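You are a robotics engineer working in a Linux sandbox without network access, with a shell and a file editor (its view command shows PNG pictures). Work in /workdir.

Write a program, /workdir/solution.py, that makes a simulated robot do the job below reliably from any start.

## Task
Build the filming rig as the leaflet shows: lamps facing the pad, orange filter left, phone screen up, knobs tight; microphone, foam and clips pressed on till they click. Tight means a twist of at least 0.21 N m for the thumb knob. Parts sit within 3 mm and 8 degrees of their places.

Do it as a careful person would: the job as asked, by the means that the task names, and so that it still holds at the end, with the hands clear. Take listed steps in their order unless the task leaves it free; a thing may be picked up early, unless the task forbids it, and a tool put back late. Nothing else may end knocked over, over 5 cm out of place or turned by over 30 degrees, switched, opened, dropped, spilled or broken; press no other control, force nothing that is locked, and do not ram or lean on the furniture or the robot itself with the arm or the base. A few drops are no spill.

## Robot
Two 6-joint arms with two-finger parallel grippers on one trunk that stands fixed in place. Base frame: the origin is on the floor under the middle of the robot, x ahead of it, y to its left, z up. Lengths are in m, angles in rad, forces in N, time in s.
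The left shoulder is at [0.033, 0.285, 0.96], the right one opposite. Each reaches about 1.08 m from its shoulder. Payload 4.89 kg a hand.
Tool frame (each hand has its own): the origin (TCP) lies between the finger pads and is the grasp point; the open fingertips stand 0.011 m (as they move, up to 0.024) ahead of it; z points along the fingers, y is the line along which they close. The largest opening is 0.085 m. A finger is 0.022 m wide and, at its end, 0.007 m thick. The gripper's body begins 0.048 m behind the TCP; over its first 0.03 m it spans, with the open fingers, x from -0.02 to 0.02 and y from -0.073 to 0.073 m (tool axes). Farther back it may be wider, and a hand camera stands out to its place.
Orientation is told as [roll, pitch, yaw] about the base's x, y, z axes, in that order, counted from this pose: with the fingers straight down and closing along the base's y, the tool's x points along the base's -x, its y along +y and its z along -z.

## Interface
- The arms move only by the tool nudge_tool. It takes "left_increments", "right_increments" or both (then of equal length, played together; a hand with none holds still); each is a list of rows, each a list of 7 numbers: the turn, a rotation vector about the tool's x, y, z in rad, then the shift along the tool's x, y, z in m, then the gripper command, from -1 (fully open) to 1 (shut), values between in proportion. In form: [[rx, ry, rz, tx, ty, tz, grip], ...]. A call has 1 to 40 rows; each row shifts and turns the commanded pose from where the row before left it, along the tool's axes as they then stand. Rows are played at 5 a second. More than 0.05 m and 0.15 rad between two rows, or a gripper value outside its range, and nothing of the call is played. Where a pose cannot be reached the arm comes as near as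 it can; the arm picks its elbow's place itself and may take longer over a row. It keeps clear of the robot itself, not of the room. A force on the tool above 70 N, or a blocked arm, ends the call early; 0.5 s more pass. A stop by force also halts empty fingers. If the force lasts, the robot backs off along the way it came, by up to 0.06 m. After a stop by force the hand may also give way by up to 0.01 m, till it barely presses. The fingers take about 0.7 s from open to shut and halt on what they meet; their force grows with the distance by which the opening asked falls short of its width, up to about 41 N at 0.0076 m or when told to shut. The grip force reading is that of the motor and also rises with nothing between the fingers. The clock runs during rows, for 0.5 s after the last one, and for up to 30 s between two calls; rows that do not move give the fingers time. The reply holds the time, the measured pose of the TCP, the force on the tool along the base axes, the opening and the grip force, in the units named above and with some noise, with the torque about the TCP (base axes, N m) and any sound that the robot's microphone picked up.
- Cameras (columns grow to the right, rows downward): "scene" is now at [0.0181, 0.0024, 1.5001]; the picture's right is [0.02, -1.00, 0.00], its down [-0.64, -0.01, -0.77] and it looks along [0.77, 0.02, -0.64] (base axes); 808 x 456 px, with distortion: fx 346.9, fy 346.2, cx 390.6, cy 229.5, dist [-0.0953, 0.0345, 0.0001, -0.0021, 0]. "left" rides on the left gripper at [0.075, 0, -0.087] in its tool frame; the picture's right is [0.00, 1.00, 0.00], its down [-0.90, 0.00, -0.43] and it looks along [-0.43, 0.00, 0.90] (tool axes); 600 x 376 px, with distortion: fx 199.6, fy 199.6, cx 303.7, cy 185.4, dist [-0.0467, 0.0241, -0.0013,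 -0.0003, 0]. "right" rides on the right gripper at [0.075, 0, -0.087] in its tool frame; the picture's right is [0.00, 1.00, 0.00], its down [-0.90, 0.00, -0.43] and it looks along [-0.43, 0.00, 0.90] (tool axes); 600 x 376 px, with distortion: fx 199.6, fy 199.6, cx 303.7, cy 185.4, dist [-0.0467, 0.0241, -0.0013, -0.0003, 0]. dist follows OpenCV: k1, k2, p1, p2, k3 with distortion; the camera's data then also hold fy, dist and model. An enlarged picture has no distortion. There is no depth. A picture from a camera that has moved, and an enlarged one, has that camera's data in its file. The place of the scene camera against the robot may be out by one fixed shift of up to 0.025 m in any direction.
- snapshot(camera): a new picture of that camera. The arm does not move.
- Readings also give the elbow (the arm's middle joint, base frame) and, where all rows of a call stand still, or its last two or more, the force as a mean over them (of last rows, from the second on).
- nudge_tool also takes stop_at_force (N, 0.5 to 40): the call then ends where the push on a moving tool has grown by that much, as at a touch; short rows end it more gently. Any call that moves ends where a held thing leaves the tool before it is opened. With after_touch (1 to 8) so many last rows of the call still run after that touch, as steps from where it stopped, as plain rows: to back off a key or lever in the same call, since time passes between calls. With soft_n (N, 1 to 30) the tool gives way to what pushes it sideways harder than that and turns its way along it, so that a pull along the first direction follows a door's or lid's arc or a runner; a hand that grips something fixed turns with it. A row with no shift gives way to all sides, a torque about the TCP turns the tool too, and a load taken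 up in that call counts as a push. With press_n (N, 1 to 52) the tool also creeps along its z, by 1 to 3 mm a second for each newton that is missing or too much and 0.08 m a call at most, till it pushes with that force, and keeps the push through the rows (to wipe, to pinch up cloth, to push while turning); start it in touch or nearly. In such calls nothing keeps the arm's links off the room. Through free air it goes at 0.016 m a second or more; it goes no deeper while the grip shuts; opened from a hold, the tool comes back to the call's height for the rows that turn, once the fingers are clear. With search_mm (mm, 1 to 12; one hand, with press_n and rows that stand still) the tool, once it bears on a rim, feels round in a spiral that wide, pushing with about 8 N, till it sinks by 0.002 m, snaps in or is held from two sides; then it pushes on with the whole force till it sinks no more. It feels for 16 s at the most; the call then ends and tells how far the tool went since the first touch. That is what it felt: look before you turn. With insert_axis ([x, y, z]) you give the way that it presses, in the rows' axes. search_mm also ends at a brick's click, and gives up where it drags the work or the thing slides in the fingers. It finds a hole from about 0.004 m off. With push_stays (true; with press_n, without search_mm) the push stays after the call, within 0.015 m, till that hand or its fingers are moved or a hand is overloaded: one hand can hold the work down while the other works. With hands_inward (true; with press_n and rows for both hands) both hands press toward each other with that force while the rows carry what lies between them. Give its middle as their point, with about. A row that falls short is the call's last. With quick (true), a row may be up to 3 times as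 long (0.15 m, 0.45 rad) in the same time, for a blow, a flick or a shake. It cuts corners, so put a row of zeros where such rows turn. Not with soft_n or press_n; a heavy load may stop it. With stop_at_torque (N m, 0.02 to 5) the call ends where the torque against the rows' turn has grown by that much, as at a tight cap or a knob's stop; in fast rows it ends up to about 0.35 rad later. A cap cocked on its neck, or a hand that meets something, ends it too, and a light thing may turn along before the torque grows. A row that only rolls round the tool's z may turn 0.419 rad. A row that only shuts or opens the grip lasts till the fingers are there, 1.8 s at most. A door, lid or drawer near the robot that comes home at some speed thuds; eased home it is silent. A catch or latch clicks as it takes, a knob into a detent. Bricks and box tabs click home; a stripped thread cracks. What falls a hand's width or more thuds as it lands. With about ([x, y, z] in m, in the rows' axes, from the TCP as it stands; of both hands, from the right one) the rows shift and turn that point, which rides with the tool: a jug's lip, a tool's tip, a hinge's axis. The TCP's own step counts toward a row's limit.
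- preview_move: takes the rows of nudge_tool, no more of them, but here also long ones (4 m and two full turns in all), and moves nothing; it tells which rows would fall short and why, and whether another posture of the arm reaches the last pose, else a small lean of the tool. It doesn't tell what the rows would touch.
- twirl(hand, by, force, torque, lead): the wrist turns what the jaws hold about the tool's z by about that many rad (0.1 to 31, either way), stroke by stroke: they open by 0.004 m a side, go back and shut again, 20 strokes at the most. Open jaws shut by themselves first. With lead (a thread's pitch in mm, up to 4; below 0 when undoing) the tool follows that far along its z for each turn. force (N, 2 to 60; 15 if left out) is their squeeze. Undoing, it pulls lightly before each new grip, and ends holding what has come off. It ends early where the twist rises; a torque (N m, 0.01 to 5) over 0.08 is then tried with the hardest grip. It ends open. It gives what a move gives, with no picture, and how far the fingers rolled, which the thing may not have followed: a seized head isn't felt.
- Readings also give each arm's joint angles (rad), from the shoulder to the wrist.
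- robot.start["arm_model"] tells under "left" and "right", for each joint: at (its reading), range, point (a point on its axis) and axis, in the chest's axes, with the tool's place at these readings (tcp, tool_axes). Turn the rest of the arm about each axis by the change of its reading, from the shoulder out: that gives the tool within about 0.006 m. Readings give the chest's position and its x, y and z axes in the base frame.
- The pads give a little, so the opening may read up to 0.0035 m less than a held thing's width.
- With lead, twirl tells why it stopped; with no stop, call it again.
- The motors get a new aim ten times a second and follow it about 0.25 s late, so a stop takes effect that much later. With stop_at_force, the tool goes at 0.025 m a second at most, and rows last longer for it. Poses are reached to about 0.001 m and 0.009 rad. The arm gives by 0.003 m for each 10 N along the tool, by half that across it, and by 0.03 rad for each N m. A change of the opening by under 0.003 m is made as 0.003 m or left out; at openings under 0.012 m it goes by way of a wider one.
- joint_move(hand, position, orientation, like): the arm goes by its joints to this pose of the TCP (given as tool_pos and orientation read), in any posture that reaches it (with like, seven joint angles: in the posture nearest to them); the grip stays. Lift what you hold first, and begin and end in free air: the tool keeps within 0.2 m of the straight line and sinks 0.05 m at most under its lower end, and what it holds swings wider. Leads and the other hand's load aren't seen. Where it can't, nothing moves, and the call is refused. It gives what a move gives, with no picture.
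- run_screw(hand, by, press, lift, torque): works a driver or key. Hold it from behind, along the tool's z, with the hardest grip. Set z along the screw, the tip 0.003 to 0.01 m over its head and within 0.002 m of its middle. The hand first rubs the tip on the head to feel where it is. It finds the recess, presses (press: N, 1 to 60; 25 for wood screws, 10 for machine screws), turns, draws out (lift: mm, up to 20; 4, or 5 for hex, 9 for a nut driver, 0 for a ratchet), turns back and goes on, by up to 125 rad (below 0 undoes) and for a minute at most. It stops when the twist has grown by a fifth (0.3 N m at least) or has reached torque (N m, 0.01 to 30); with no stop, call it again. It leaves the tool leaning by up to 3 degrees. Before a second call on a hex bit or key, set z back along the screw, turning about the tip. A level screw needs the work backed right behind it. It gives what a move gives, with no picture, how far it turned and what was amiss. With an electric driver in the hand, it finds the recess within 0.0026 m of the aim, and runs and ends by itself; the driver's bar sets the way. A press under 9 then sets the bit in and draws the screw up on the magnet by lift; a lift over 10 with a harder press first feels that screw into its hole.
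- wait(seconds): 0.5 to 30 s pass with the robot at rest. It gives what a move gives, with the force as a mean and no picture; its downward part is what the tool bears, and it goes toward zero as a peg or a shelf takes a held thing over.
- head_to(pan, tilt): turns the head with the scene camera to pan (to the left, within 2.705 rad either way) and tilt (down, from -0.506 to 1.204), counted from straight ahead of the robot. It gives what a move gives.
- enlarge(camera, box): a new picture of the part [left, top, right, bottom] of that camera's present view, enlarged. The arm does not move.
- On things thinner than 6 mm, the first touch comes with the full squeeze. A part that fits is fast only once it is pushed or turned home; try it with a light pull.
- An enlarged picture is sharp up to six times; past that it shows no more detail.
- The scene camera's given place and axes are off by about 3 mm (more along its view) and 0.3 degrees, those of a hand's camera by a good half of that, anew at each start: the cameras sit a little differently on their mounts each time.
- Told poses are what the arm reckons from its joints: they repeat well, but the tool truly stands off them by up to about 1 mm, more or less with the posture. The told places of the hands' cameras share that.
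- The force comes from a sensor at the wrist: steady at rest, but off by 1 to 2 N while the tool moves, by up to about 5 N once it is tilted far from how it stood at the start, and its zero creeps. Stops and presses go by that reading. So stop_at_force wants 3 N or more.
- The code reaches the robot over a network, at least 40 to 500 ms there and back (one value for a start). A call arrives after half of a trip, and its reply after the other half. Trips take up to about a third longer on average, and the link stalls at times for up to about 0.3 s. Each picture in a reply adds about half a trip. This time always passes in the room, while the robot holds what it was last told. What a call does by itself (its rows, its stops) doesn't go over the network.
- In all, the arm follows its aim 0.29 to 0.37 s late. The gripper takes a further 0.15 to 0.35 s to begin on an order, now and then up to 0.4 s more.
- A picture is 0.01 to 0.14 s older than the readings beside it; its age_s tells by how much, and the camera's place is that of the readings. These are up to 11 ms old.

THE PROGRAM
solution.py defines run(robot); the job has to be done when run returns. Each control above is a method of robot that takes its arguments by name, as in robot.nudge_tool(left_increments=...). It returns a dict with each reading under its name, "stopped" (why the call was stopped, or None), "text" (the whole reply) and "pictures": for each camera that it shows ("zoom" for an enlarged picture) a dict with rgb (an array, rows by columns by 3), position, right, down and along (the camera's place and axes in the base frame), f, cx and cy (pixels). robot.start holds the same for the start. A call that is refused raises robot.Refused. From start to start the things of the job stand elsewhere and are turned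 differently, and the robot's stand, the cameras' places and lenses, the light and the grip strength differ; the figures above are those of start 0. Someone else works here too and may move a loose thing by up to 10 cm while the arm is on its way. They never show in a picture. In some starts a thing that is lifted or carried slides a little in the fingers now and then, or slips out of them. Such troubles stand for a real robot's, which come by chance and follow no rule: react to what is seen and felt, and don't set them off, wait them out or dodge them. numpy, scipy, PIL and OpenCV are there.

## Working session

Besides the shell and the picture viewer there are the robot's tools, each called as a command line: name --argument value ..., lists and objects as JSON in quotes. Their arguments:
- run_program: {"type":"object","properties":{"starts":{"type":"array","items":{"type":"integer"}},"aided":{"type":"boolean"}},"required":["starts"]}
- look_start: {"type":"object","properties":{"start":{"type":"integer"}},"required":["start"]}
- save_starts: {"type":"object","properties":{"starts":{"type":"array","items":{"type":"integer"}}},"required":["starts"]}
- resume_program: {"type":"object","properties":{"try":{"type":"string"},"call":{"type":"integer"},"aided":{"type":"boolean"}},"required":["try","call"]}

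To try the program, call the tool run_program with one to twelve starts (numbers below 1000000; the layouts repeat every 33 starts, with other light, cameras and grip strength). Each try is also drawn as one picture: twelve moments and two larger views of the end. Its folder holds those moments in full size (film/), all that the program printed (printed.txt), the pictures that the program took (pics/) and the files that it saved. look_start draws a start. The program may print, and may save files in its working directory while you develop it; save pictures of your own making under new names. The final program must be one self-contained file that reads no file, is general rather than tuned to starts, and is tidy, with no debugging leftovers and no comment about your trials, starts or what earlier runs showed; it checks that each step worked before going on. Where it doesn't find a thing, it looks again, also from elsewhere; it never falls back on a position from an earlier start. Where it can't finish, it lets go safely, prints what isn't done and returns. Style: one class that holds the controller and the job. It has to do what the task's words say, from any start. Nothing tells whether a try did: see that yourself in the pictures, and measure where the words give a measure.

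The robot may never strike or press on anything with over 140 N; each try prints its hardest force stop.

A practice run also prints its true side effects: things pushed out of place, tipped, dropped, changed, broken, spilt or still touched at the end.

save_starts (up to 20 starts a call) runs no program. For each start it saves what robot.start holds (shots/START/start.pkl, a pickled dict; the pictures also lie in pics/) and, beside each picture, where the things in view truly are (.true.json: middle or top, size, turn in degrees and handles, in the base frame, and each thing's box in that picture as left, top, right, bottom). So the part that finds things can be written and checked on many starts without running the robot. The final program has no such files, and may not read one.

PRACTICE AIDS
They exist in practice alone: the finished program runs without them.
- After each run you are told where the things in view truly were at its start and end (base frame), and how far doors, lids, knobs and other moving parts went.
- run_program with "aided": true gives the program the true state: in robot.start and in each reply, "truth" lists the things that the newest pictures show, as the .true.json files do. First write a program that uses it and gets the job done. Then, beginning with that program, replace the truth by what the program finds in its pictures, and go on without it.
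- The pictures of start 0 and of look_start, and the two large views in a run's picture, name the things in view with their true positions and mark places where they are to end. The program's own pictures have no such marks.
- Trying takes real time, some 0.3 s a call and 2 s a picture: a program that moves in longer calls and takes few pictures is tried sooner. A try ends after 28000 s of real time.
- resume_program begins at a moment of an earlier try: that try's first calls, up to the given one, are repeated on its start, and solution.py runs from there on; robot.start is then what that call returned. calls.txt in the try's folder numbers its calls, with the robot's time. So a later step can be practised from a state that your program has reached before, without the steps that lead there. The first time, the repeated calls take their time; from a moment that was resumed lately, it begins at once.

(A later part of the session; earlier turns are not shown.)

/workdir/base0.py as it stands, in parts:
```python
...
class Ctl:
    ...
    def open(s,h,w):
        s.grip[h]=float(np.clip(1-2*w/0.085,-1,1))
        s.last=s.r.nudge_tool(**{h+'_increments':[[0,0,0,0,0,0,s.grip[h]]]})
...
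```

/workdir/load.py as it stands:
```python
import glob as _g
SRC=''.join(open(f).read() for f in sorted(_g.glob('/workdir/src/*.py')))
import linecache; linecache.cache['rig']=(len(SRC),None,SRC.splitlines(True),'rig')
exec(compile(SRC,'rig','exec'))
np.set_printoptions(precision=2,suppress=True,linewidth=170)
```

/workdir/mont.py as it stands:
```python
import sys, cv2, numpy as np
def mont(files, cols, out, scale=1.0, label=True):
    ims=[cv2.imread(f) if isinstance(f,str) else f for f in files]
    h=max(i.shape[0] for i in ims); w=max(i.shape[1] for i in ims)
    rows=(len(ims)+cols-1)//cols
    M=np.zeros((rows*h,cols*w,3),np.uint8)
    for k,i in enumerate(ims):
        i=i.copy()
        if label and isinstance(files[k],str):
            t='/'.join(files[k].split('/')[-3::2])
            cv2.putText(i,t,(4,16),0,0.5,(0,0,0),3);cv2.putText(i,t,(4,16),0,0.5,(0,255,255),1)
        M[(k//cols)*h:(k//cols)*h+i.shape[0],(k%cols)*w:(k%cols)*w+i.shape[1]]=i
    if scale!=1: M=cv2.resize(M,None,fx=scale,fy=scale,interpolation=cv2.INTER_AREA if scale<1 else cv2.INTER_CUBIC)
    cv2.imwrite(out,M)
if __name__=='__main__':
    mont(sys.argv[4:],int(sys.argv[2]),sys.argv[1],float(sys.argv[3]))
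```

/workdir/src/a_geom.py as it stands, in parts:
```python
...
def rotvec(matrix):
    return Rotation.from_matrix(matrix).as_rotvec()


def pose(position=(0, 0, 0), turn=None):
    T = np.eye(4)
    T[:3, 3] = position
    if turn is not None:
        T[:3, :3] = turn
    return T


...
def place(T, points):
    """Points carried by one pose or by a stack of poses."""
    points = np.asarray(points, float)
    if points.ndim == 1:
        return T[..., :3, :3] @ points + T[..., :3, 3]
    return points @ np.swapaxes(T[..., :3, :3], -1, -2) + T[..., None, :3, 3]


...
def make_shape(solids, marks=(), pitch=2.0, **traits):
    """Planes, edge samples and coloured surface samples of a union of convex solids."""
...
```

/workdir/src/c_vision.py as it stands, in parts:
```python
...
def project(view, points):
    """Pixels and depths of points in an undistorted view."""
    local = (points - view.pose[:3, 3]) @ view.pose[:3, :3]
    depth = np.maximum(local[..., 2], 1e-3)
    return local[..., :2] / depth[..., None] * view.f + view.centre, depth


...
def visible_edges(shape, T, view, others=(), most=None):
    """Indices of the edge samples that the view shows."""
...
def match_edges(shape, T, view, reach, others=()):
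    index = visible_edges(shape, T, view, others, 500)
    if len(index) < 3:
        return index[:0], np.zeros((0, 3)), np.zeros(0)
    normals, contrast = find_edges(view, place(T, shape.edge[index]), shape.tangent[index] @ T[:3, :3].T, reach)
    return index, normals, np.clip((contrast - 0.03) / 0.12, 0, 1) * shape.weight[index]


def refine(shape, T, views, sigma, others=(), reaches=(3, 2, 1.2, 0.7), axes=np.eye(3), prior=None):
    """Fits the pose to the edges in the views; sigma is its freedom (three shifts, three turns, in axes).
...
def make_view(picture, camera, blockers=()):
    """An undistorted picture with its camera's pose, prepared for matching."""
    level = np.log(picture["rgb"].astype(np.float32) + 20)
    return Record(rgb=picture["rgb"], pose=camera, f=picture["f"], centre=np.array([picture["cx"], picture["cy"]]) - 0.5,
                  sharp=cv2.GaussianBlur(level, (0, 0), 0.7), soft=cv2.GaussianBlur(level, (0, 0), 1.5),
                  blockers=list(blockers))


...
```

View /workdir/tmp/a.png

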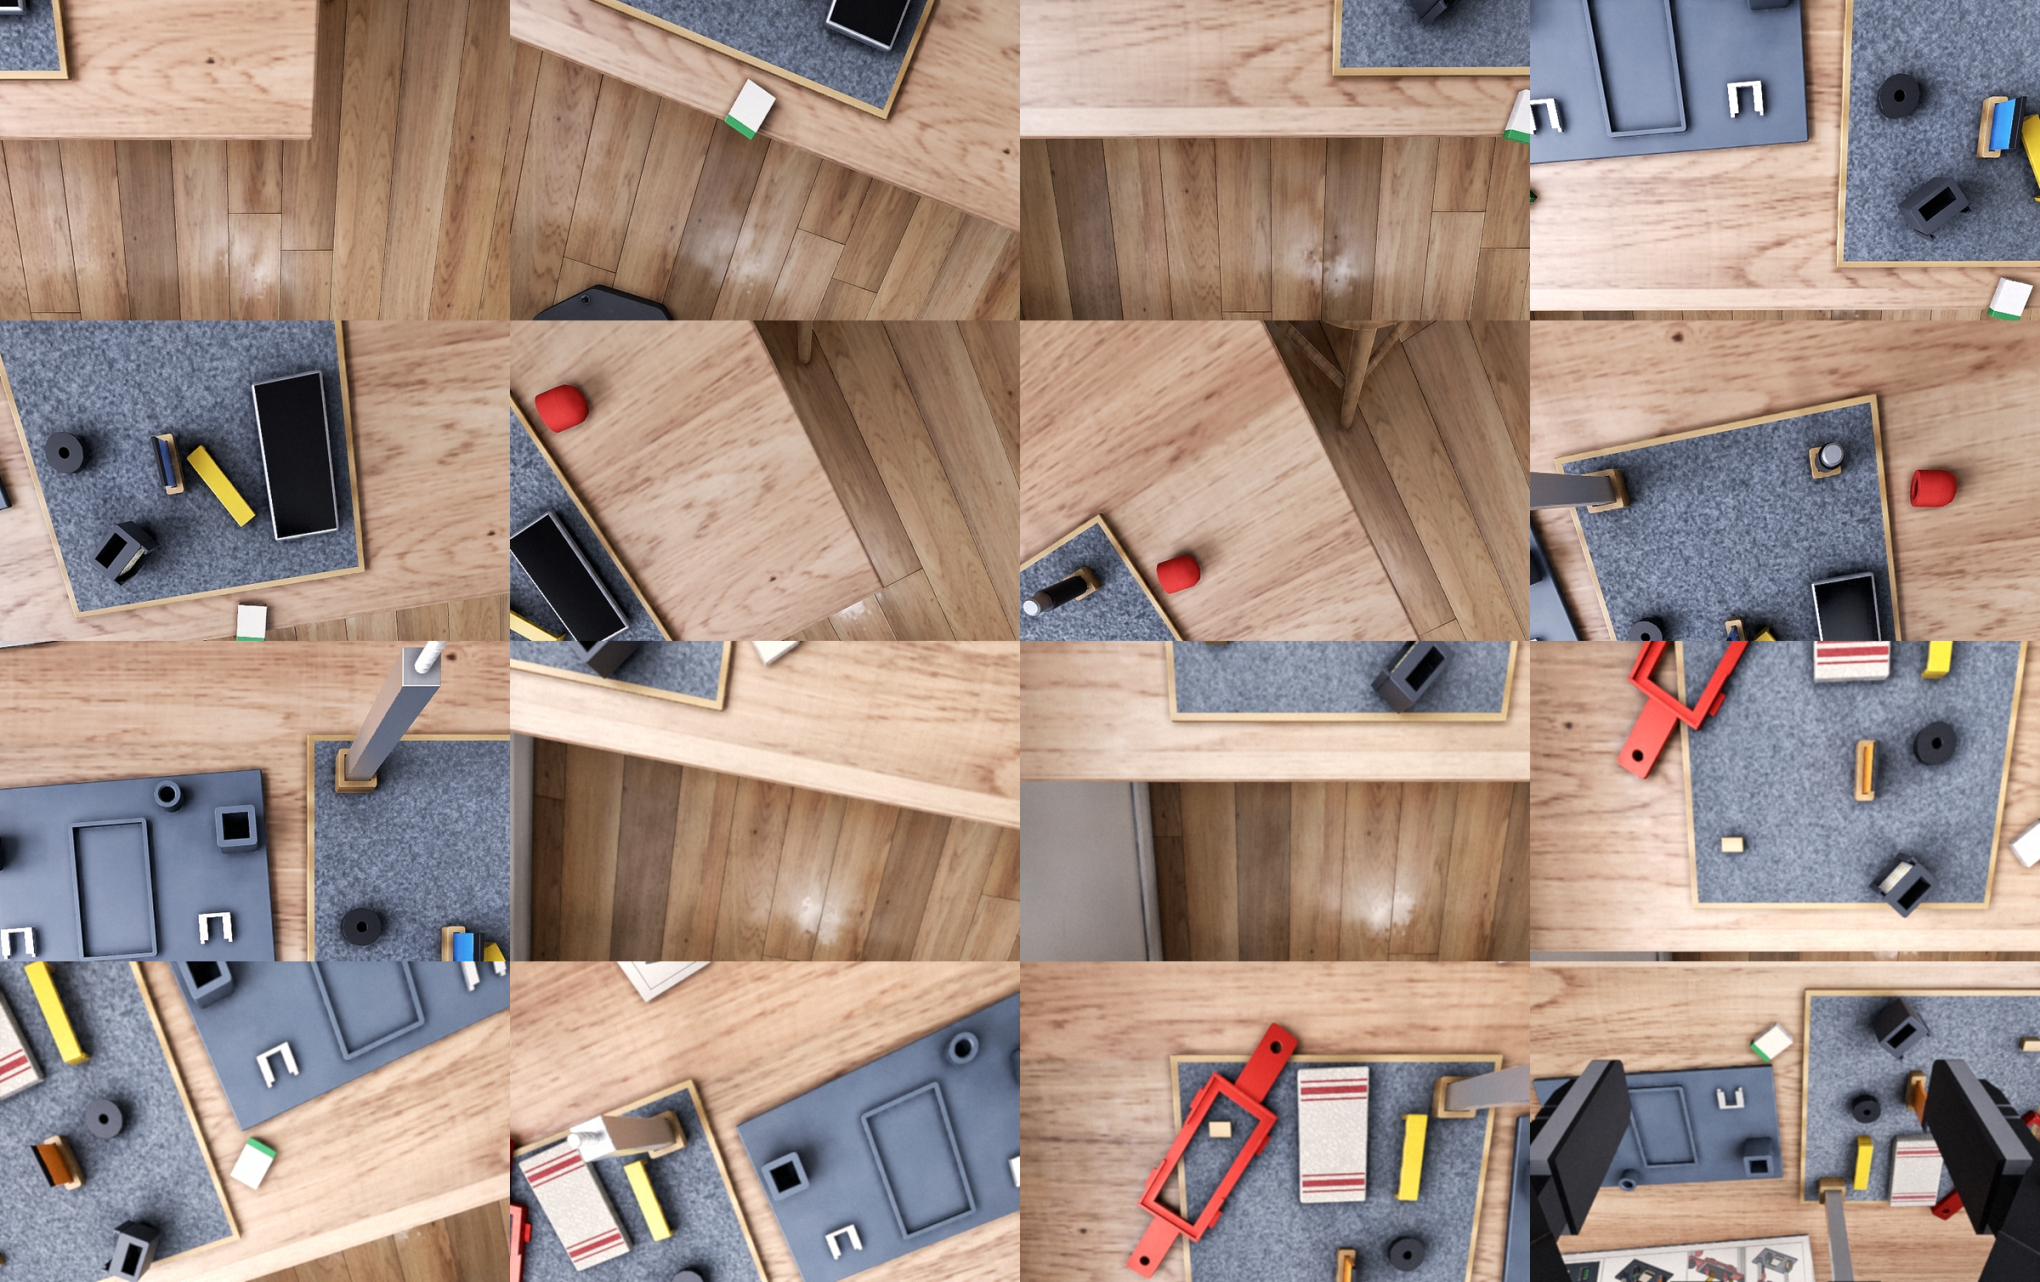

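run_program --starts '[4,7,10,11,19,21,23,29,13,15]'

```text
start 4: the program ran to its end; ended at 85 s after 49 calls; force stops 0; side effects: none; picture: runs/011_start4/film.png
truly, at the start (base frame, m): rig base middle [0.805, 0.112, 0.76], turned -89.0 degrees; linen stage pad middle [0.882, 0.421, 0.754], turned -86.0 degrees; shoe lamp middle [0.597, 0.323, 0.76], turned 113.0 degrees; lamp battery middle [0.78, 0.277, 0.767], turned -74.0 degrees; orange lamp filter middle [0.76, 0.4, 0.774], turned -88.0 degrees; rig upright middle [0.917, 0.32, 0.834], turned -88.0 degrees; shoe lamp middle [0.694, -0.075, 0.772], turned 31.0 degrees; lamp battery middle [0.745, -0.104, 0.767], turned -33.0 degrees; blue lamp filter middle [0.745, -0.18, 0.774], turned -90.0 degrees; rig upright middle [0.9, -0.095, 0.834], turned -90.0 degrees; phone bridge middle [0.768, 0.476, 0.76], turned -166.0 degrees; phone middle [0.73, -0.285, 0.76], turned 0.0 degrees; microphone middle [0.89, -0.285, 0.792], turned -90.0 degrees; foam windshield middle [0.947, -0.055, 0.761], turned 155.0 degrees; thumb knob middle [0.766, 0.35, 0.757], turned 152.0 degrees; phone clip middle [0.858, 0.303, 0.757], turned 147.0 degrees
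truly, at the end (base frame, m): rig base middle [0.805, 0.112, 0.76], turned -89.0 degrees; linen stage pad middle [0.882, 0.421, 0.754], turned -86.0 degrees; shoe lamp middle [0.597, 0.323, 0.76], turned 113.0 degrees; lamp battery middle [0.78, 0.277, 0.767], turned -74.0 degrees; orange lamp filter middle [0.76, 0.4, 0.774], turned -88.0 degrees; rig upright middle [0.917, 0.32, 0.834], turned -88.0 degrees; shoe lamp middle [0.694, -0.075, 0.772], turned 31.0 degrees; lamp battery middle [0.745, -0.104, 0.767], turned -33.0 degrees; blue lamp filter middle [0.745, -0.18, 0.774], turned -90.0 degrees; rig upright middle [0.9, -0.095, 0.834], turned -90.0 degrees; phone bridge middle [0.768, 0.476, 0.76], turned -166.0 degrees; phone middle [0.73, -0.285, 0.76], turned 0.0 degrees; microphone middle [0.89, -0.285, 0.792], turned -90.0 degrees; foam windshield middle [0.947, -0.055, 0.761], turned 155.0 degrees; thumb knob middle [0.766, 0.35, 0.757], turned 152.0 degrees; phone clip middle [0.858, 0.303, 0.757], turned 147.0 degrees

start 7: the program ran to its end; ended at 75 s after 49 calls; force stops 0; side effects: none; picture: runs/011_start7/film.png
truly, at the start (base frame, m): rig base middle [0.781, -0.012, 0.76], turned -169.0 degrees; linen stage pad middle [0.869, 0.326, 0.754], turned -91.0 degrees; shoe lamp middle [0.61, 0.166, 0.76], turned 128.0 degrees; lamp battery middle [0.729, 0.147, 0.753], turned -176.0 degrees; orange lamp filter middle [0.756, 0.314, 0.774], turned -87.0 degrees; rig upright middle [0.915, 0.236, 0.834], turned -87.0 degrees; shoe lamp middle [0.587, -0.224, 0.756], turned 18.0 degrees; lamp battery middle [0.851, -0.459, 0.745], turned 95.0 degrees; blue lamp filter middle [0.745, -0.28, 0.774], turned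 -90.0 degrees; rig upright middle [0.9, -0.195, 0.834], turned -90.0 degrees; phone bridge middle [0.864, 0.425, 0.754], turned -4.0 degrees; phone middle [0.73, -0.385, 0.76], turned 0.0 degrees; microphone middle [0.89, -0.385, 0.792], turned -90.0 degrees; foam windshield middle [0.881, -0.335, 0.765], turned -29.0 degrees; thumb knob middle [0.665, 0.262, 0.757], turned 150.0 degrees; phone clip middle [0.788, 0.224, 0.757], turned -133.0 degrees
truly, at the end (base frame, m): rig base middle [0.781, -0.012, 0.76], turned -169.0 degrees; linen stage pad middle [0.869, 0.326, 0.754], turned -91.0 degrees; shoe lamp middle [0.61, 0.166, 0.76], turned 128.0 degrees; lamp battery middle [0.729, 0.147, 0.753], turned -176.0 degrees; orange lamp filter middle [0.756, 0.314, 0.774], turned -87.0 degrees; rig upright middle [0.915, 0.236, 0.834], turned -87.0 degrees; shoe lamp middle [0.587, -0.224, 0.756], turned 18.0 degrees; lamp battery middle [0.851, -0.459, 0.745], turned 95.0 degrees; blue lamp filter middle [0.745, -0.28, 0.774], turned -90.0 degrees; rig upright middle [0.9, -0.195, 0.834], turned -90.0 degrees; phone bridge middle [0.864, 0.425, 0.754], turned -4.0 degrees; phone middle [0.73, -0.385, 0.76], turned 0.0 degrees; microphone middle [0.89, -0.385, 0.792], turned -90.0 degrees; foam windshield middle [0.881, -0.335, 0.765], turned -29.0 degrees; thumb knob middle [0.665, 0.262, 0.757], turned 150.0 degrees; phone clip middle [0.788, 0.224, 0.757], turned -133.0 degrees

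start 10: the program ran to its end; ended at 82 s after 49 calls; force stops 0; side effects: none; picture: runs/011_start10/film.png
truly, at the start (base frame, m): rig base middle [0.758, 0.077, 0.76], turned 24.0 degrees; linen stage pad middle [0.868, 0.367, 0.754], turned -88.0 degrees; shoe lamp middle [0.702, 0.285, 0.772], turned -117.0 degrees; lamp battery middle [0.667, 0.37, 0.767], turned 33.0 degrees; orange lamp filter middle [0.745, 0.35, 0.774], turned -90.0 degrees; rig upright middle [0.9, 0.265, 0.834], turned -90.0 degrees; shoe lamp middle [0.595, -0.066, 0.76], turned -142.0 degrees; lamp battery middle [0.681, -0.189, 0.767], turned -69.0 degrees; blue lamp filter middle [0.745, -0.23, 0.774], turned -90.0 degrees; rig upright middle [0.9, -0.145, 0.834], turned -90.0 degrees; phone bridge middle [0.78, 0.464, 0.764], turned 0.0 degrees; phone middle [0.73, -0.335, 0.76], turned 0.0 degrees; microphone middle [0.89, -0.335, 0.792], turned -90.0 degrees; foam windshield middle [0.942, -0.102, 0.761], turned -102.0 degrees; thumb knob middle [0.765, 0.263, 0.757], turned -57.0 degrees; phone clip middle [0.836, 0.268, 0.757], turned 38.0 degrees
truly, at the end (base frame, m): rig base middle [0.758, 0.077, 0.76], turned 24.0 degrees; linen stage pad middle [0.868, 0.367, 0.754], turned -88.0 degrees; shoe lamp middle [0.702, 0.285, 0.772], turned -117.0 degrees; lamp battery middle [0.667, 0.37, 0.767], turned 33.0 degrees; orange lamp filter middle [0.745, 0.35, 0.774], turned -90.0 degrees; rig upright middle [0.9, 0.265, 0.834], turned -90.0 degrees; shoe lamp middle [0.595, -0.066, 0.76], turned -142.0 degrees; lamp battery middle [0.681, -0.189, 0.767], turned -69.0 degrees; blue lamp filter middle [0.745, -0.23, 0.774], turned -90.0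 degrees; rig upright middle [0.9, -0.145, 0.834], turned -90.0 degrees; phone bridge middle [0.78, 0.464, 0.764], turned 0.0 degrees; phone middle [0.73, -0.335, 0.76], turned 0.0 degrees; microphone middle [0.89, -0.335, 0.792], turned -90.0 degrees; foam windshield middle [0.942, -0.102, 0.761], turned -102.0 degrees; thumb knob middle [0.765, 0.263, 0.757], turned -57.0 degrees; phone clip middle [0.836, 0.268, 0.757], turned 38.0 degrees

start 11: the program ran to its end; ended at 81 s after 49 calls; force stops 0; side effects: none; picture: runs/011_start11/film.png
truly, at the start (base frame, m): rig base middle [0.758, 0.042, 0.76], turned 9.0 degrees; linen stage pad middle [0.87, 0.382, 0.754], turned -85.0 degrees; shoe lamp middle [0.62, 0.168, 0.756], turned 56.0 degrees; lamp battery middle [0.686, 0.196, 0.745], turned -162.0 degrees; orange lamp filter middle [0.748, 0.359, 0.774], turned -87.0 degrees; rig upright middle [0.907, 0.282, 0.834], turned -87.0 degrees; shoe lamp middle [0.69, -0.177, 0.772], turned 93.0 degrees; lamp battery middle [0.614, -0.395, 0.759], turned -29.0 degrees; blue lamp filter middle [0.745, -0.23, 0.774], turned -90.0 degrees; rig upright middle [0.9, -0.145, 0.834], turned -90.0 degrees; phone bridge middle [0.839, 0.464, 0.761], turned -10.0 degrees; phone middle [0.73, -0.335, 0.76], turned 0.0 degrees; microphone middle [0.89, -0.335, 0.792], turned -90.0 degrees; foam windshield middle [0.843, -0.373, 0.765], turned 172.0 degrees; thumb knob middle [0.771, 0.252, 0.757], turned -142.0 degrees; phone clip middle [0.857, 0.263, 0.753], turned -154.0 degrees
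truly, at the end (base frame, m): rig base middle [0.758, 0.042, 0.76], turned 9.0 degrees; linen stage pad middle [0.87, 0.382, 0.754], turned -85.0 degrees; shoe lamp middle [0.62, 0.168, 0.756], turned 56.0 degrees; lamp battery middle [0.686, 0.196, 0.745], turned -162.0 degrees; orange lamp filter middle [0.748, 0.359, 0.774], turned -87.0 degrees; rig upright middle [0.907, 0.282, 0.834], turned -87.0 degrees; shoe lamp middle [0.69, -0.177, 0.772], turned 93.0 degrees; lamp battery middle [0.614, -0.395, 0.759], turned -29.0 degrees; blue lamp filter middle [0.745, -0.23, 0.774], turned -90.0 degrees; rig upright middle [0.9, -0.145, 0.834], turned -90.0 degrees; phone bridge middle [0.839, 0.464, 0.761], turned -10.0 degrees; phone middle [0.73, -0.335, 0.76], turned 0.0 degrees; microphone middle [0.89, -0.335, 0.792], turned -90.0 degrees; foam windshield middle [0.843, -0.373, 0.765], turned 172.0 degrees; thumb knob middle [0.771, 0.252, 0.757], turned -142.0 degrees; phone clip middle [0.857, 0.263, 0.753], turned -154.0 degrees

start 19: the program ran to its end; ended at 81 s after 49 calls; force stops 0; side effects: none; picture: runs/011_start19/film.png
truly, at the start (base frame, m): rig base middle [0.81, 0.16, 0.76], turned -90.0 degrees; linen stage pad middle [0.917, 0.565, 0.754], turned 10.0 degrees; shoe lamp middle [0.67, 0.37, 0.772], turned -96.0 degrees; lamp battery middle [0.627, 0.412, 0.767], turned -79.0 degrees; orange lamp filter middle [0.745, 0.45, 0.774], turned -90.0 degrees; rig upright middle [0.9, 0.365, 0.834], turned -90.0 degrees; shoe lamp middle [0.681, 0.052, 0.76], turned -9.0 degrees; lamp battery middle [0.903, -0.313, 0.745], turned 40.0 degrees; blue lamp filter middle [0.745, -0.13, 0.774], turned -90.0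 degrees; rig upright middle [0.9, -0.045, 0.834], turned -90.0 degrees; phone bridge middle [0.71, 0.564, 0.754], turned -24.0 degrees; phone middle [0.73, -0.235, 0.76], turned 0.0 degrees; microphone middle [0.89, -0.235, 0.792], turned -90.0 degrees; foam windshield middle [0.728, -0.159, 0.765], turned 0.0 degrees; thumb knob middle [0.75, 0.37, 0.757], turned -90.0 degrees; phone clip middle [0.84, 0.347, 0.753], turned -164.0 degrees
truly, at the end (base frame, m): rig base middle [0.81, 0.16, 0.76], turned -90.0 degrees; linen stage pad middle [0.917, 0.565, 0.754], turned 10.0 degrees; shoe lamp middle [0.67, 0.37, 0.772], turned -96.0 degrees; lamp battery middle [0.627, 0.412, 0.767], turned -79.0 degrees; orange lamp filter middle [0.745, 0.45, 0.774], turned -90.0 degrees; rig upright middle [0.9, 0.365, 0.834], turned -90.0 degrees; shoe lamp middle [0.681, 0.052, 0.76], turned -9.0 degrees; lamp battery middle [0.903, -0.313, 0.745], turned 40.0 degrees; blue lamp filter middle [0.745, -0.13, 0.774], turned -90.0 degrees; rig upright middle [0.9, -0.045, 0.834], turned -90.0 degrees; phone bridge middle [0.71, 0.564, 0.754], turned -24.0 degrees; phone middle [0.73, -0.235, 0.76], turned 0.0 degrees; microphone middle [0.89, -0.235, 0.792], turned -90.0 degrees; foam windshield middle [0.728, -0.159, 0.765], turned 0.0 degrees; thumb knob middle [0.75, 0.37, 0.757], turned -90.0 degrees; phone clip middle [0.84, 0.347, 0.753], turned -164.0 degrees

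start 21: the program ran to its end; ended at 81 s after 49 calls; force stops 0; side effects: none; picture: runs/011_start21/film.png
truly, at the start (base frame, m): rig base middle [0.763, -0.043, 0.76], turned -14.0 degrees; linen stage pad middle [0.894, 0.244, 0.754], turned 84.0 degrees; shoe lamp middle [0.616, 0.13, 0.764], turned 83.0 degrees; lamp battery middle [0.838, 0.156, 0.767], turned -176.0 degrees; orange lamp filter middle [0.756, 0.248, 0.774], turned -92.0 degrees; rig upright middle [0.908, 0.158, 0.834], turned -92.0 degrees; shoe lamp middle [0.644, -0.236, 0.772], turned 13.0 degrees; lamp battery middle [0.762, -0.167, 0.745], turned -177.0 degrees; blue lamp filter middle [0.745, -0.33, 0.774], turned -90.0 degrees; rig upright middle [0.9, -0.245, 0.834], turned -90.0 degrees; phone bridge middle [0.795, 0.361, 0.764], turned -2.0 degrees; phone middle [0.73, -0.435, 0.76], turned 0.0 degrees; microphone middle [0.89, -0.435, 0.792], turned -90.0 degrees; foam windshield middle [0.83, -0.455, 0.765], turned 119.0 degrees; thumb knob middle [0.691, 0.162, 0.757], turned -80.0 degrees; phone clip middle [0.65, 0.297, 0.753], turned 109.0 degrees
truly, at the end (base frame, m): rig base middle [0.763, -0.043, 0.76], turned -14.0 degrees; linen stage pad middle [0.894, 0.244, 0.754], turned 84.0 degrees; shoe lamp middle [0.616, 0.13, 0.764], turned 83.0 degrees; lamp battery middle [0.838, 0.156, 0.767], turned -176.0 degrees; orange lamp filter middle [0.756, 0.248, 0.774], turned -92.0 degrees; rig upright middle [0.908, 0.158, 0.834], turned -92.0 degrees; shoe lamp middle [0.644, -0.236, 0.772], turned 13.0 degrees; lamp battery middle [0.762, -0.167, 0.745], turned -177.0 degrees; blue lamp filter middle [0.745, -0.33, 0.774], turned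 -90.0 degrees; rig upright middle [0.9, -0.245, 0.834], turned -90.0 degrees; phone bridge middle [0.795, 0.361, 0.764], turned -2.0 degrees; phone middle [0.73, -0.435, 0.76], turned 0.0 degrees; microphone middle [0.89, -0.435, 0.792], turned -90.0 degrees; foam windshield middle [0.83, -0.455, 0.765], turned 119.0 degrees; thumb knob middle [0.691, 0.162, 0.757], turned -80.0 degrees; phone clip middle [0.65, 0.297, 0.753], turned 109.0 degrees

start 23: the program ran to its end; ended at 76 s after 49 calls; force stops 0; side effects: none; picture: runs/011_start23/film.png
truly, at the start (base frame, m): rig base middle [0.796, 0.061, 0.76], turned -2.0 degrees; linen stage pad middle [0.868, 0.367, 0.754], turned -88.0 degrees; shoe lamp middle [0.685, 0.304, 0.772], turned 126.0 degrees; lamp battery middle [0.685, 0.216, 0.759], turned -84.0 degrees; orange lamp filter middle [0.745, 0.35, 0.774], turned -90.0 degrees; rig upright middle [0.9, 0.265, 0.834], turned -90.0 degrees; shoe lamp middle [0.678, -0.059, 0.76], turned -22.0 degrees; lamp battery middle [0.631, -0.304, 0.767], turned 76.0 degrees; blue lamp filter middle [0.745, -0.23, 0.774], turned -90.0 degrees; rig upright middle [0.9, -0.145, 0.834], turned -90.0 degrees; phone bridge middle [0.78, 0.464, 0.764], turned 0.0 degrees; phone middle [0.73, -0.335, 0.76], turned 0.0 degrees; microphone middle [0.89, -0.335, 0.792], turned -90.0 degrees; foam windshield middle [0.826, -0.068, 0.755], turned -15.0 degrees; thumb knob middle [0.769, 0.251, 0.757], turned 80.0 degrees; phone clip middle [0.852, 0.253, 0.753], turned -174.0 degrees
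truly, at the end (base frame, m): rig base middle [0.796, 0.061, 0.76], turned -2.0 degrees; linen stage pad middle [0.868, 0.367, 0.754], turned -88.0 degrees; shoe lamp middle [0.685, 0.304, 0.772], turned 126.0 degrees; lamp battery middle [0.685, 0.216, 0.759], turned -84.0 degrees; orange lamp filter middle [0.745, 0.35, 0.774], turned -90.0 degrees; rig upright middle [0.9, 0.265, 0.834], turned -90.0 degrees; shoe lamp middle [0.678, -0.059, 0.76], turned -22.0 degrees; lamp battery middle [0.631, -0.304, 0.767], turned 76.0 degrees; blue lamp filter middle [0.745, -0.23, 0.774], turned -90.0 degrees; rig upright middle [0.9, -0.145, 0.834], turned -90.0 degrees; phone bridge middle [0.78, 0.464, 0.764], turned 0.0 degrees; phone middle [0.73, -0.335, 0.76], turned 0.0 degrees; microphone middle [0.89, -0.335, 0.792], turned -90.0 degrees; foam windshield middle [0.826, -0.068, 0.755], turned -15.0 degrees; thumb knob middle [0.769, 0.251, 0.757], turned 80.0 degrees; phone clip middle [0.852, 0.253, 0.753], turned -174.0 degrees

start 29: the program ran to its end; ended at 91 s after 49 calls; force stops 0; side effects: none; picture: runs/011_start29/film.png
truly, at the start (base frame, m): rig base middle [0.777, 0.043, 0.76], turned 4.0 degrees; linen stage pad middle [0.867, 0.374, 0.754], turned -84.0 degrees; shoe lamp middle [0.668, 0.291, 0.772], turned -64.0 degrees; lamp battery middle [0.661, 0.391, 0.767], turned -175.0 degrees; orange lamp filter middle [0.746, 0.347, 0.774], turned -85.0 degrees; rig upright middle [0.907, 0.275, 0.834], turned -85.0 degrees; shoe lamp middle [0.661, -0.199, 0.772], turned -90.0 degrees; lamp battery middle [0.692, -0.28, 0.767], turned -130.0 degrees; blue lamp filter middle [0.751, -0.242, 0.774], turned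 -87.0 degrees; rig upright middle [0.901, -0.149, 0.834], turned -87.0 degrees; phone bridge middle [0.854, 0.457, 0.761], turned -15.0 degrees; phone middle [0.741, -0.348, 0.76], turned 3.0 degrees; microphone middle [0.901, -0.339, 0.792], turned -87.0 degrees; foam windshield middle [0.916, -0.454, 0.757], turned -128.0 degrees; thumb knob middle [0.738, 0.296, 0.757], turned 117.0 degrees; phone clip middle [0.798, 0.239, 0.757], turned 113.0 degrees
truly, at the end (base frame, m): rig base middle [0.777, 0.043, 0.76], turned 4.0 degrees; linen stage pad middle [0.867, 0.374, 0.754], turned -84.0 degrees; shoe lamp middle [0.668, 0.291, 0.772], turned -64.0 degrees; lamp battery middle [0.661, 0.391, 0.767], turned -175.0 degrees; orange lamp filter middle [0.746, 0.347, 0.774], turned -85.0 degrees; rig upright middle [0.907, 0.275, 0.834], turned -85.0 degrees; shoe lamp middle [0.661, -0.199, 0.772], turned -90.0 degrees; lamp battery middle [0.692, -0.28, 0.767], turned -130.0 degrees; blue lamp filter middle [0.751, -0.242, 0.774], turned -87.0 degrees; rig upright middle [0.901, -0.149, 0.834], turned -87.0 degrees; phone bridge middle [0.854, 0.457, 0.761], turned -15.0 degrees; phone middle [0.741, -0.348, 0.76], turned 3.0 degrees; microphone middle [0.901, -0.339, 0.792], turned -87.0 degrees; foam windshield middle [0.916, -0.455, 0.757], turned -128.0 degrees; thumb knob middle [0.738, 0.296, 0.757], turned 117.0 degrees; phone clip middle [0.798, 0.239, 0.757], turned 113.0 degrees

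start 13: the program ran to its end; ended at 77 s after 49 calls; force stops 0; side effects: none; picture: runs/011_start13/film.png
truly, at the start (base frame, m): rig base middle [0.787, -0.034, 0.76], turned -156.0 degrees; linen stage pad middle [0.881, 0.272, 0.754], turned -89.0 degrees; shoe lamp middle [0.663, 0.213, 0.772], turned 48.0 degrees; lamp battery middle [0.904, 0.133, 0.767], turned -130.0 degrees; orange lamp filter middle [0.757, 0.258, 0.774], turned -91.0 degrees; rig upright middle [0.911, 0.169, 0.834], turned -91.0 degrees; shoe lamp middle [0.674, -0.215, 0.772], turned -48.0 degrees; lamp battery middle [0.881, -0.307, 0.767], turned -103.0 degrees; blue lamp filter middle [0.747, -0.315, 0.774], turned -94.0 degrees; rig upright middle [0.907, -0.24, 0.834], turned -94.0 degrees; phone bridge middle [0.708, 0.387, 0.754], turned 36.0 degrees; phone middle [0.726, -0.419, 0.76], turned -4.0 degrees; microphone middle [0.885, -0.429, 0.792], turned -94.0 degrees; foam windshield middle [0.872, -0.473, 0.765], turned 8.0 degrees; thumb knob middle [0.763, 0.198, 0.757], turned -1.0 degrees; phone clip middle [0.831, 0.175, 0.757], turned -1.0 degrees
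truly, at the end (base frame, m): rig base middle [0.787, -0.034, 0.76], turned -156.0 degrees; linen stage pad middle [0.881, 0.272, 0.754], turned -89.0 degrees; shoe lamp middle [0.663, 0.213, 0.772], turned 48.0 degrees; lamp battery middle [0.904, 0.133, 0.767], turned -130.0 degrees; orange lamp filter middle [0.757, 0.258, 0.774], turned -91.0 degrees; rig upright middle [0.911, 0.169, 0.834], turned -91.0 degrees; shoe lamp middle [0.674, -0.215, 0.772], turned -48.0 degrees; lamp battery middle [0.881, -0.307, 0.767], turned -103.0 degrees; blue lamp filter middle [0.747, -0.315, 0.774], turned -94.0 degrees; rig upright middle [0.907, -0.24, 0.834], turned -94.0 degrees; phone bridge middle [0.708, 0.387, 0.754], turned 36.0 degrees; phone middle [0.726, -0.419, 0.76], turned -4.0 degrees; microphone middle [0.885, -0.429, 0.792], turned -94.0 degrees; foam windshield middle [0.872, -0.473, 0.765], turned 8.0 degrees; thumb knob middle [0.763, 0.198, 0.757], turned -1.0 degrees; phone clip middle [0.831, 0.175, 0.757], turned -1.0 degrees

start 15: the program ran to its end; ended at 93 s after 49 calls; force stops 0; side effects: none; picture: runs/011_start15/film.png
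truly, at the start (base frame, m): rig base middle [0.798, 0.137, 0.76], turned 175.0 degrees; linen stage pad middle [0.862, 0.456, 0.754], turned -84.0 degrees; shoe lamp middle [0.648, 0.325, 0.772], turned 147.0 degrees; lamp battery middle [0.635, 0.435, 0.767], turned 135.0 degrees; orange lamp filter middle [0.74, 0.431, 0.774], turned -86.0 degrees; rig upright middle [0.9, 0.356, 0.834], turned -86.0 degrees; shoe lamp middle [0.67, -0.128, 0.772], turned 121.0 degrees; lamp battery middle [0.76, -0.096, 0.767], turned -83.0 degrees; blue lamp filter middle [0.76, -0.141, 0.774], turned -87.0 degrees; rig upright middle [0.91, -0.047, 0.834], turned -87.0 degrees; phone bridge middle [0.705, 0.538, 0.754], turned -173.0 degrees; phone middle [0.751, -0.246, 0.76], turned 3.0 degrees; microphone middle [0.911, -0.237, 0.792], turned -87.0 degrees; foam windshield middle [0.676, -0.057, 0.765], turned 135.0 degrees; thumb knob middle [0.734, 0.342, 0.757], turned 34.0 degrees; phone clip middle [0.807, 0.331, 0.753], turned -18.0 degrees
truly, at the end (base frame, m): rig base middle [0.798, 0.137, 0.76], turned 175.0 degrees; linen stage pad middle [0.862, 0.456, 0.754], turned -84.0 degrees; shoe lamp middle [0.648, 0.325, 0.772], turned 147.0 degrees; lamp battery middle [0.635, 0.435, 0.767], turned 135.0 degrees; orange lamp filter middle [0.74, 0.431, 0.774], turned -86.0 degrees; rig upright middle [0.9, 0.356, 0.834], turned -86.0 degrees; shoe lamp middle [0.67, -0.128, 0.772], turned 121.0 degrees; lamp battery middle [0.76, -0.096, 0.767], turned -83.0 degrees; blue lamp filter middle [0.76, -0.141, 0.774], turned -87.0 degrees; rig upright middle [0.91, -0.047, 0.834], turned -87.0 degrees; phone bridge middle [0.705, 0.538, 0.754], turned -173.0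 degrees; phone middle [0.751, -0.246, 0.76], turned 3.0 degrees; microphone middle [0.911, -0.237, 0.792], turned -87.0 degrees; foam windshield middle [0.676, -0.057, 0.765], turned 135.0 degrees; thumb knob middle [0.734, 0.342, 0.757], turned 34.0 degrees; phone clip middle [0.807, 0.331, 0.753], turned -18.0 degrees
```

```bash
cd /workdir
python - <<'E'
import sys; sys.path.insert(0,'/workdir')
from load import *
import pickle
from mont import mont
ims=[]
for s in (4,10,19):
    d=pickle.load(open(f'data/s{s}.pkl','rb'))
    ims+=[v['rgb'][...,::-1].copy() for v in d['right']['pics']]+[d['left']['pics'][1]['rgb'][...,::-1].copy()]
    print([v['w'] for v in d['right']['pics']+d['left']['pics']],d['right']['mount'][:3,3]*1000)
mont(ims,3,'tmp/a.png',1)
E
```

```text
[array(0.09), array(0.02), array(0.09), array(0.02)] [ 76.2   0.3 -87.4]
[array(0.09), array(0.02), array(0.09), array(0.02)] [ 75.9   0.3 -87.3]
[array(0.09), array(0.02), array(0.09), array(0.02)] [ 74.4   -0.75 -87.3 ]
```

View /workdir/tmp/a.png

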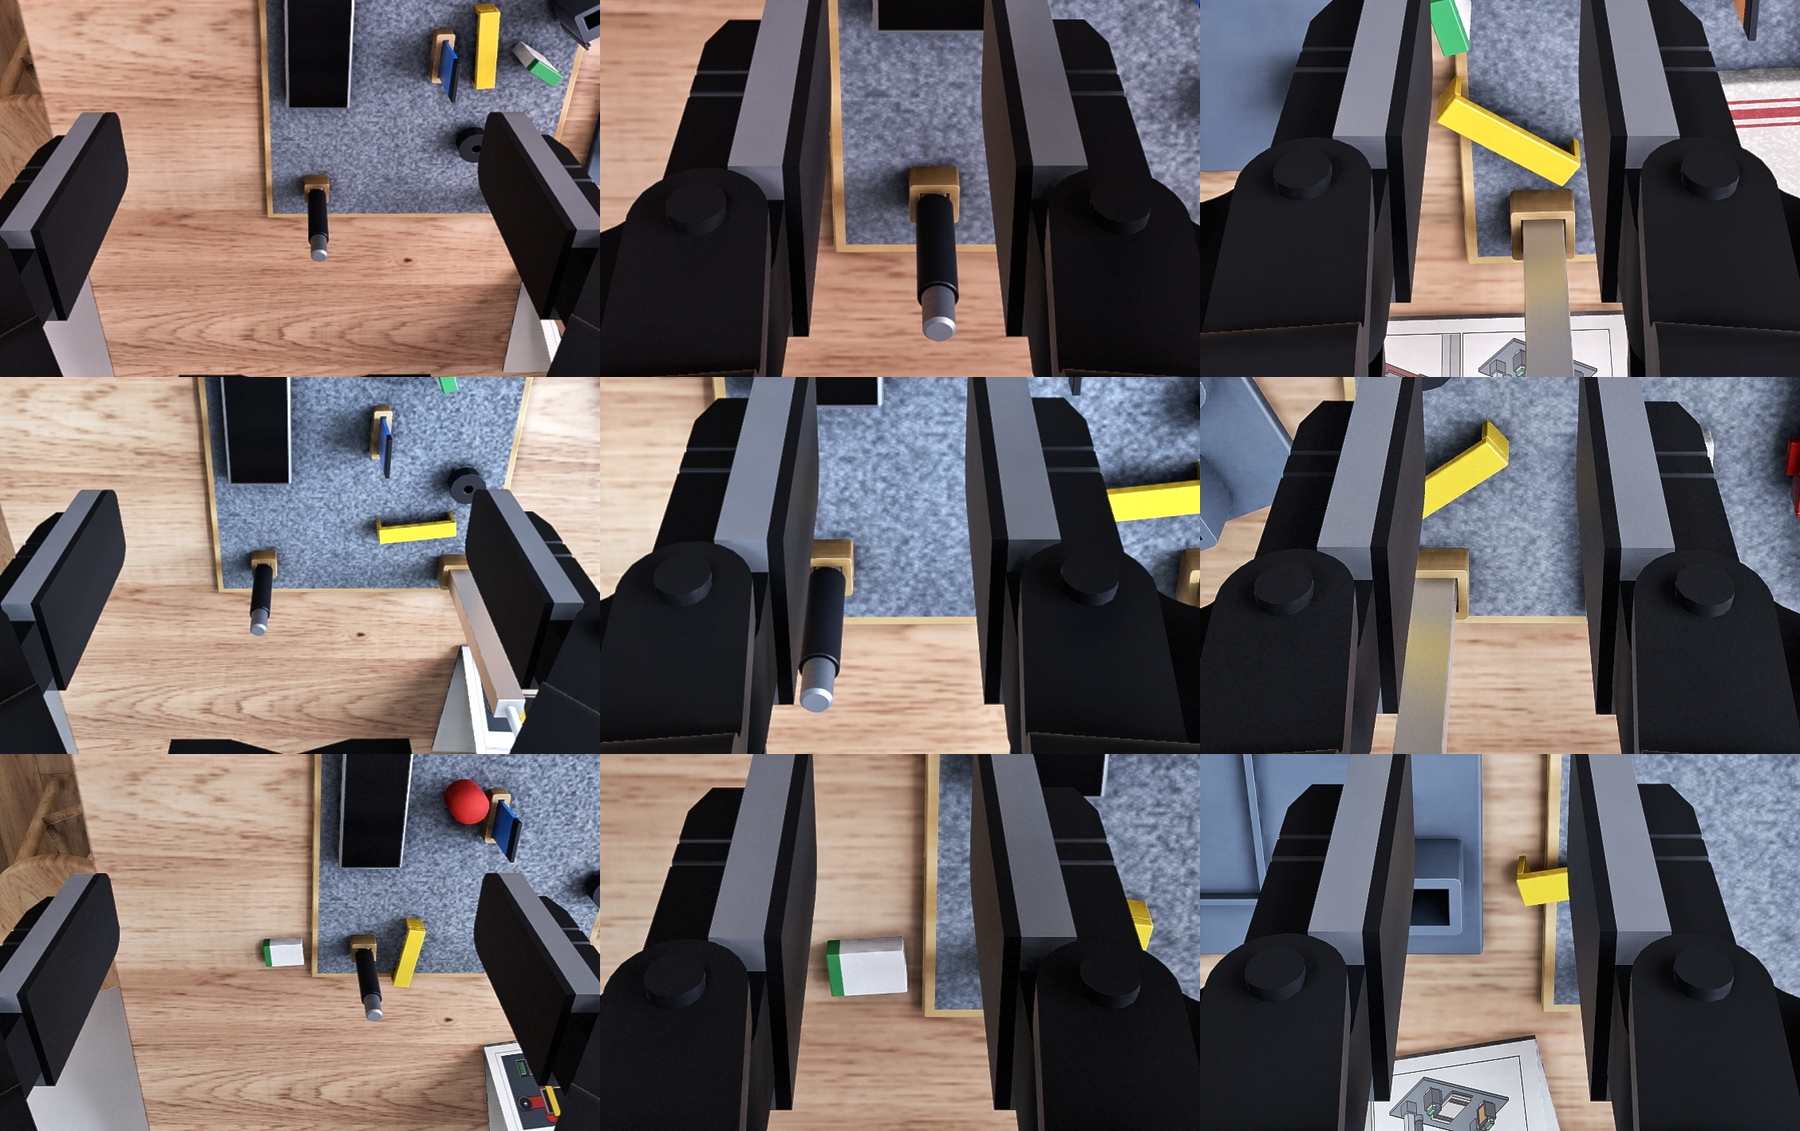

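```bash
cd /workdir && cat > padfit.py <<'E'
import sys; sys.path.insert(0,'/workdir')
from load import *
import pickle,glob
from mont import mont
def view_of(v):
    return make_view(dict(rgb=v['rgb'],f=v['f'],cx=v['centre'][0]+.5,cy=v['centre'][1]+.5),v['pose'])
def overlay(view,things,scale=1):
    im=cv2.resize(view.rgb[...,::-1],None,fx=scale,fy=scale,interpolation=cv2.INTER_CUBIC)
    for sh,T in things:
        i=visible_edges(sh,T,view)
        for u,v in (project(view,place(T,sh.edge[i]))[0]+.5)*scale-.5: cv2.circle(im,(int(u*8),int(v*8)),6,(0,255,0),-1,cv2.LINE_AA,3)
    return im
def pads(p):
    half,rub,th,w,L,r,tip=p
    out=[(s*(w-r+r*np.cos(a)),tip-r+r*np.sin(a)) for s in(-1,1) for a in np.radians([0,30,60,90])]+[(-w,tip-L),(w,tip-L)]
    return make_shape([(np.array([(x,s*y,z) for x,z in out for y in ys])*MM,t) for s in(-1,1) for ys,t in(((half,half+rub),'black'),((half+rub,half+th),'steel'))],pitch=1)
if __name__=='__main__':
    D=[(f,h,pickle.load(open(f,'rb'))[h]) for f in sorted(glob.glob('data/s*.pkl')) for h in SIDE]
    V=[view_of(d['pics'][0]) for f,h,d in D]; Ts=[d['pics'][0]['tool'] for f,h,d in D]
    print([float(d['pics'][0]['w']) for f,h,d in D])
    p=np.array([42.6,1.3,7.4,11,37.5,3.5,11])
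    sh=pads(p); sig=[.003]*3+[.004]*3
    R=[refine(sh,T,[v],sig,reaches=(5,4,3,2,1.2,.7,.4)) for v,T in zip(V,Ts)]
    print(np.array([r[1] for r in R]))
    def score(p,R):
        sh=pads(p); R=[refine(sh,r[0],[v],sig,reaches=(.7,.5),prior=T) for r,v,T in zip(R,V,Ts)]; c=0
        for (T,_),v in zip(R,V):
            i,n,w=match_edges(sh,T,v,0.6*MM); m=np.sum((place(T,sh.edge[i])-v.pose[:3,3])*n,1)
            c+=np.sum(w*np.exp(-(m/0.00015)**2))/len(i)
        return c/len(R),R
    best,R=score(p,R)
    for step in (0.4,0.2,0.1,0.05):
        for k in (1,2,3,4,5):
            for s in (-1,1):
                while True:
                    q=p.copy(); q[k]+=s*step*(3 if k==5 else 1); c,R2=score(q,R)
                    if c>best: best,p,R=c,q,R2
                    else: break
        print(step,best,p)
    E=np.array([np.r_[(inv(T)@r[0])[:3,3]*1000,np.degrees(rotvec((inv(T)@r[0])[:3,:3])),r[1]] for r,T in zip(R,Ts)])
    print(E[:8],E.mean(0),E.std(0),E[:,6].min())
    sh=pads(p)
    mont([overlay(V[i],[(sh,R[i][0])],3)[250:1050,j:j+500] for i in (3,10) for j in (0,1300)],4,'tmp/a.png',1)
E
time python padfit.py
```

```text
[0.0852, 0.0852, 0.0852, 0.0852, 0.0853, 0.0853, 0.0852, 0.0852, 0.0853, 0.0853, 0.0852, 0.0852, 0.0851, 0.0851, 0.0852, 0.0852, 0.0851, 0.0851, 0.0851, 0.0851, 0.085, 0.085, 0.0851, 0.0851]
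[0.81 0.78 0.83 0.75 0.79 0.79 0.82 0.77 0.83 0.78 0.81 0.85 0.74 0.8  0.78 0.75 0.78 0.87 0.83 0.84 0.78 0.84 0.8  0.76]
0.4 0.5948067360358503 [42.6  1.3  7.4 11.  37.1  4.7 11. ]
0.2 0.6875455260113039 [42.6  1.5  9.2 11.  37.3  5.3 11. ]
0.1 0.7136111709578774 [42.6  1.5  9.2 10.9 37.4  5.  11. ]
0.05 0.7176610384192763 [42.6  1.5  9.2 10.9 37.3  5.  11. ]
[[-0.93  1.55  3.29  0.06  0.01 -0.12  0.85]
 [ 1.08  1.56  1.12  0.04  0.04 -0.09  0.84]
 [ 0.52 -0.18  0.23 -0.1   0.04  0.01  0.86]
 [ 0.02 -1.11  1.9   0.06  0.02 -0.08  0.8 ]
 [-0.94 -0.34  1.77 -0.03 -0.    0.03  0.84]
 [ 2.11  0.22 -2.63 -0.    0.01 -0.04  0.88]
 [-0.23  1.23  1.26  0.02 -0.03 -0.08  0.86]
 [ 1.04 -0.11  1.03  0.04  0.02  0.07  0.85]] [ 0.69  0.33  0.21  0.01 -0.   -0.03  0.86] [1.29 1.03 1.93 0.05 0.02 0.05 0.03] 0.8012735353004466
real	0m16.381s
user	0m16.305s
sys	0m0.268s
```

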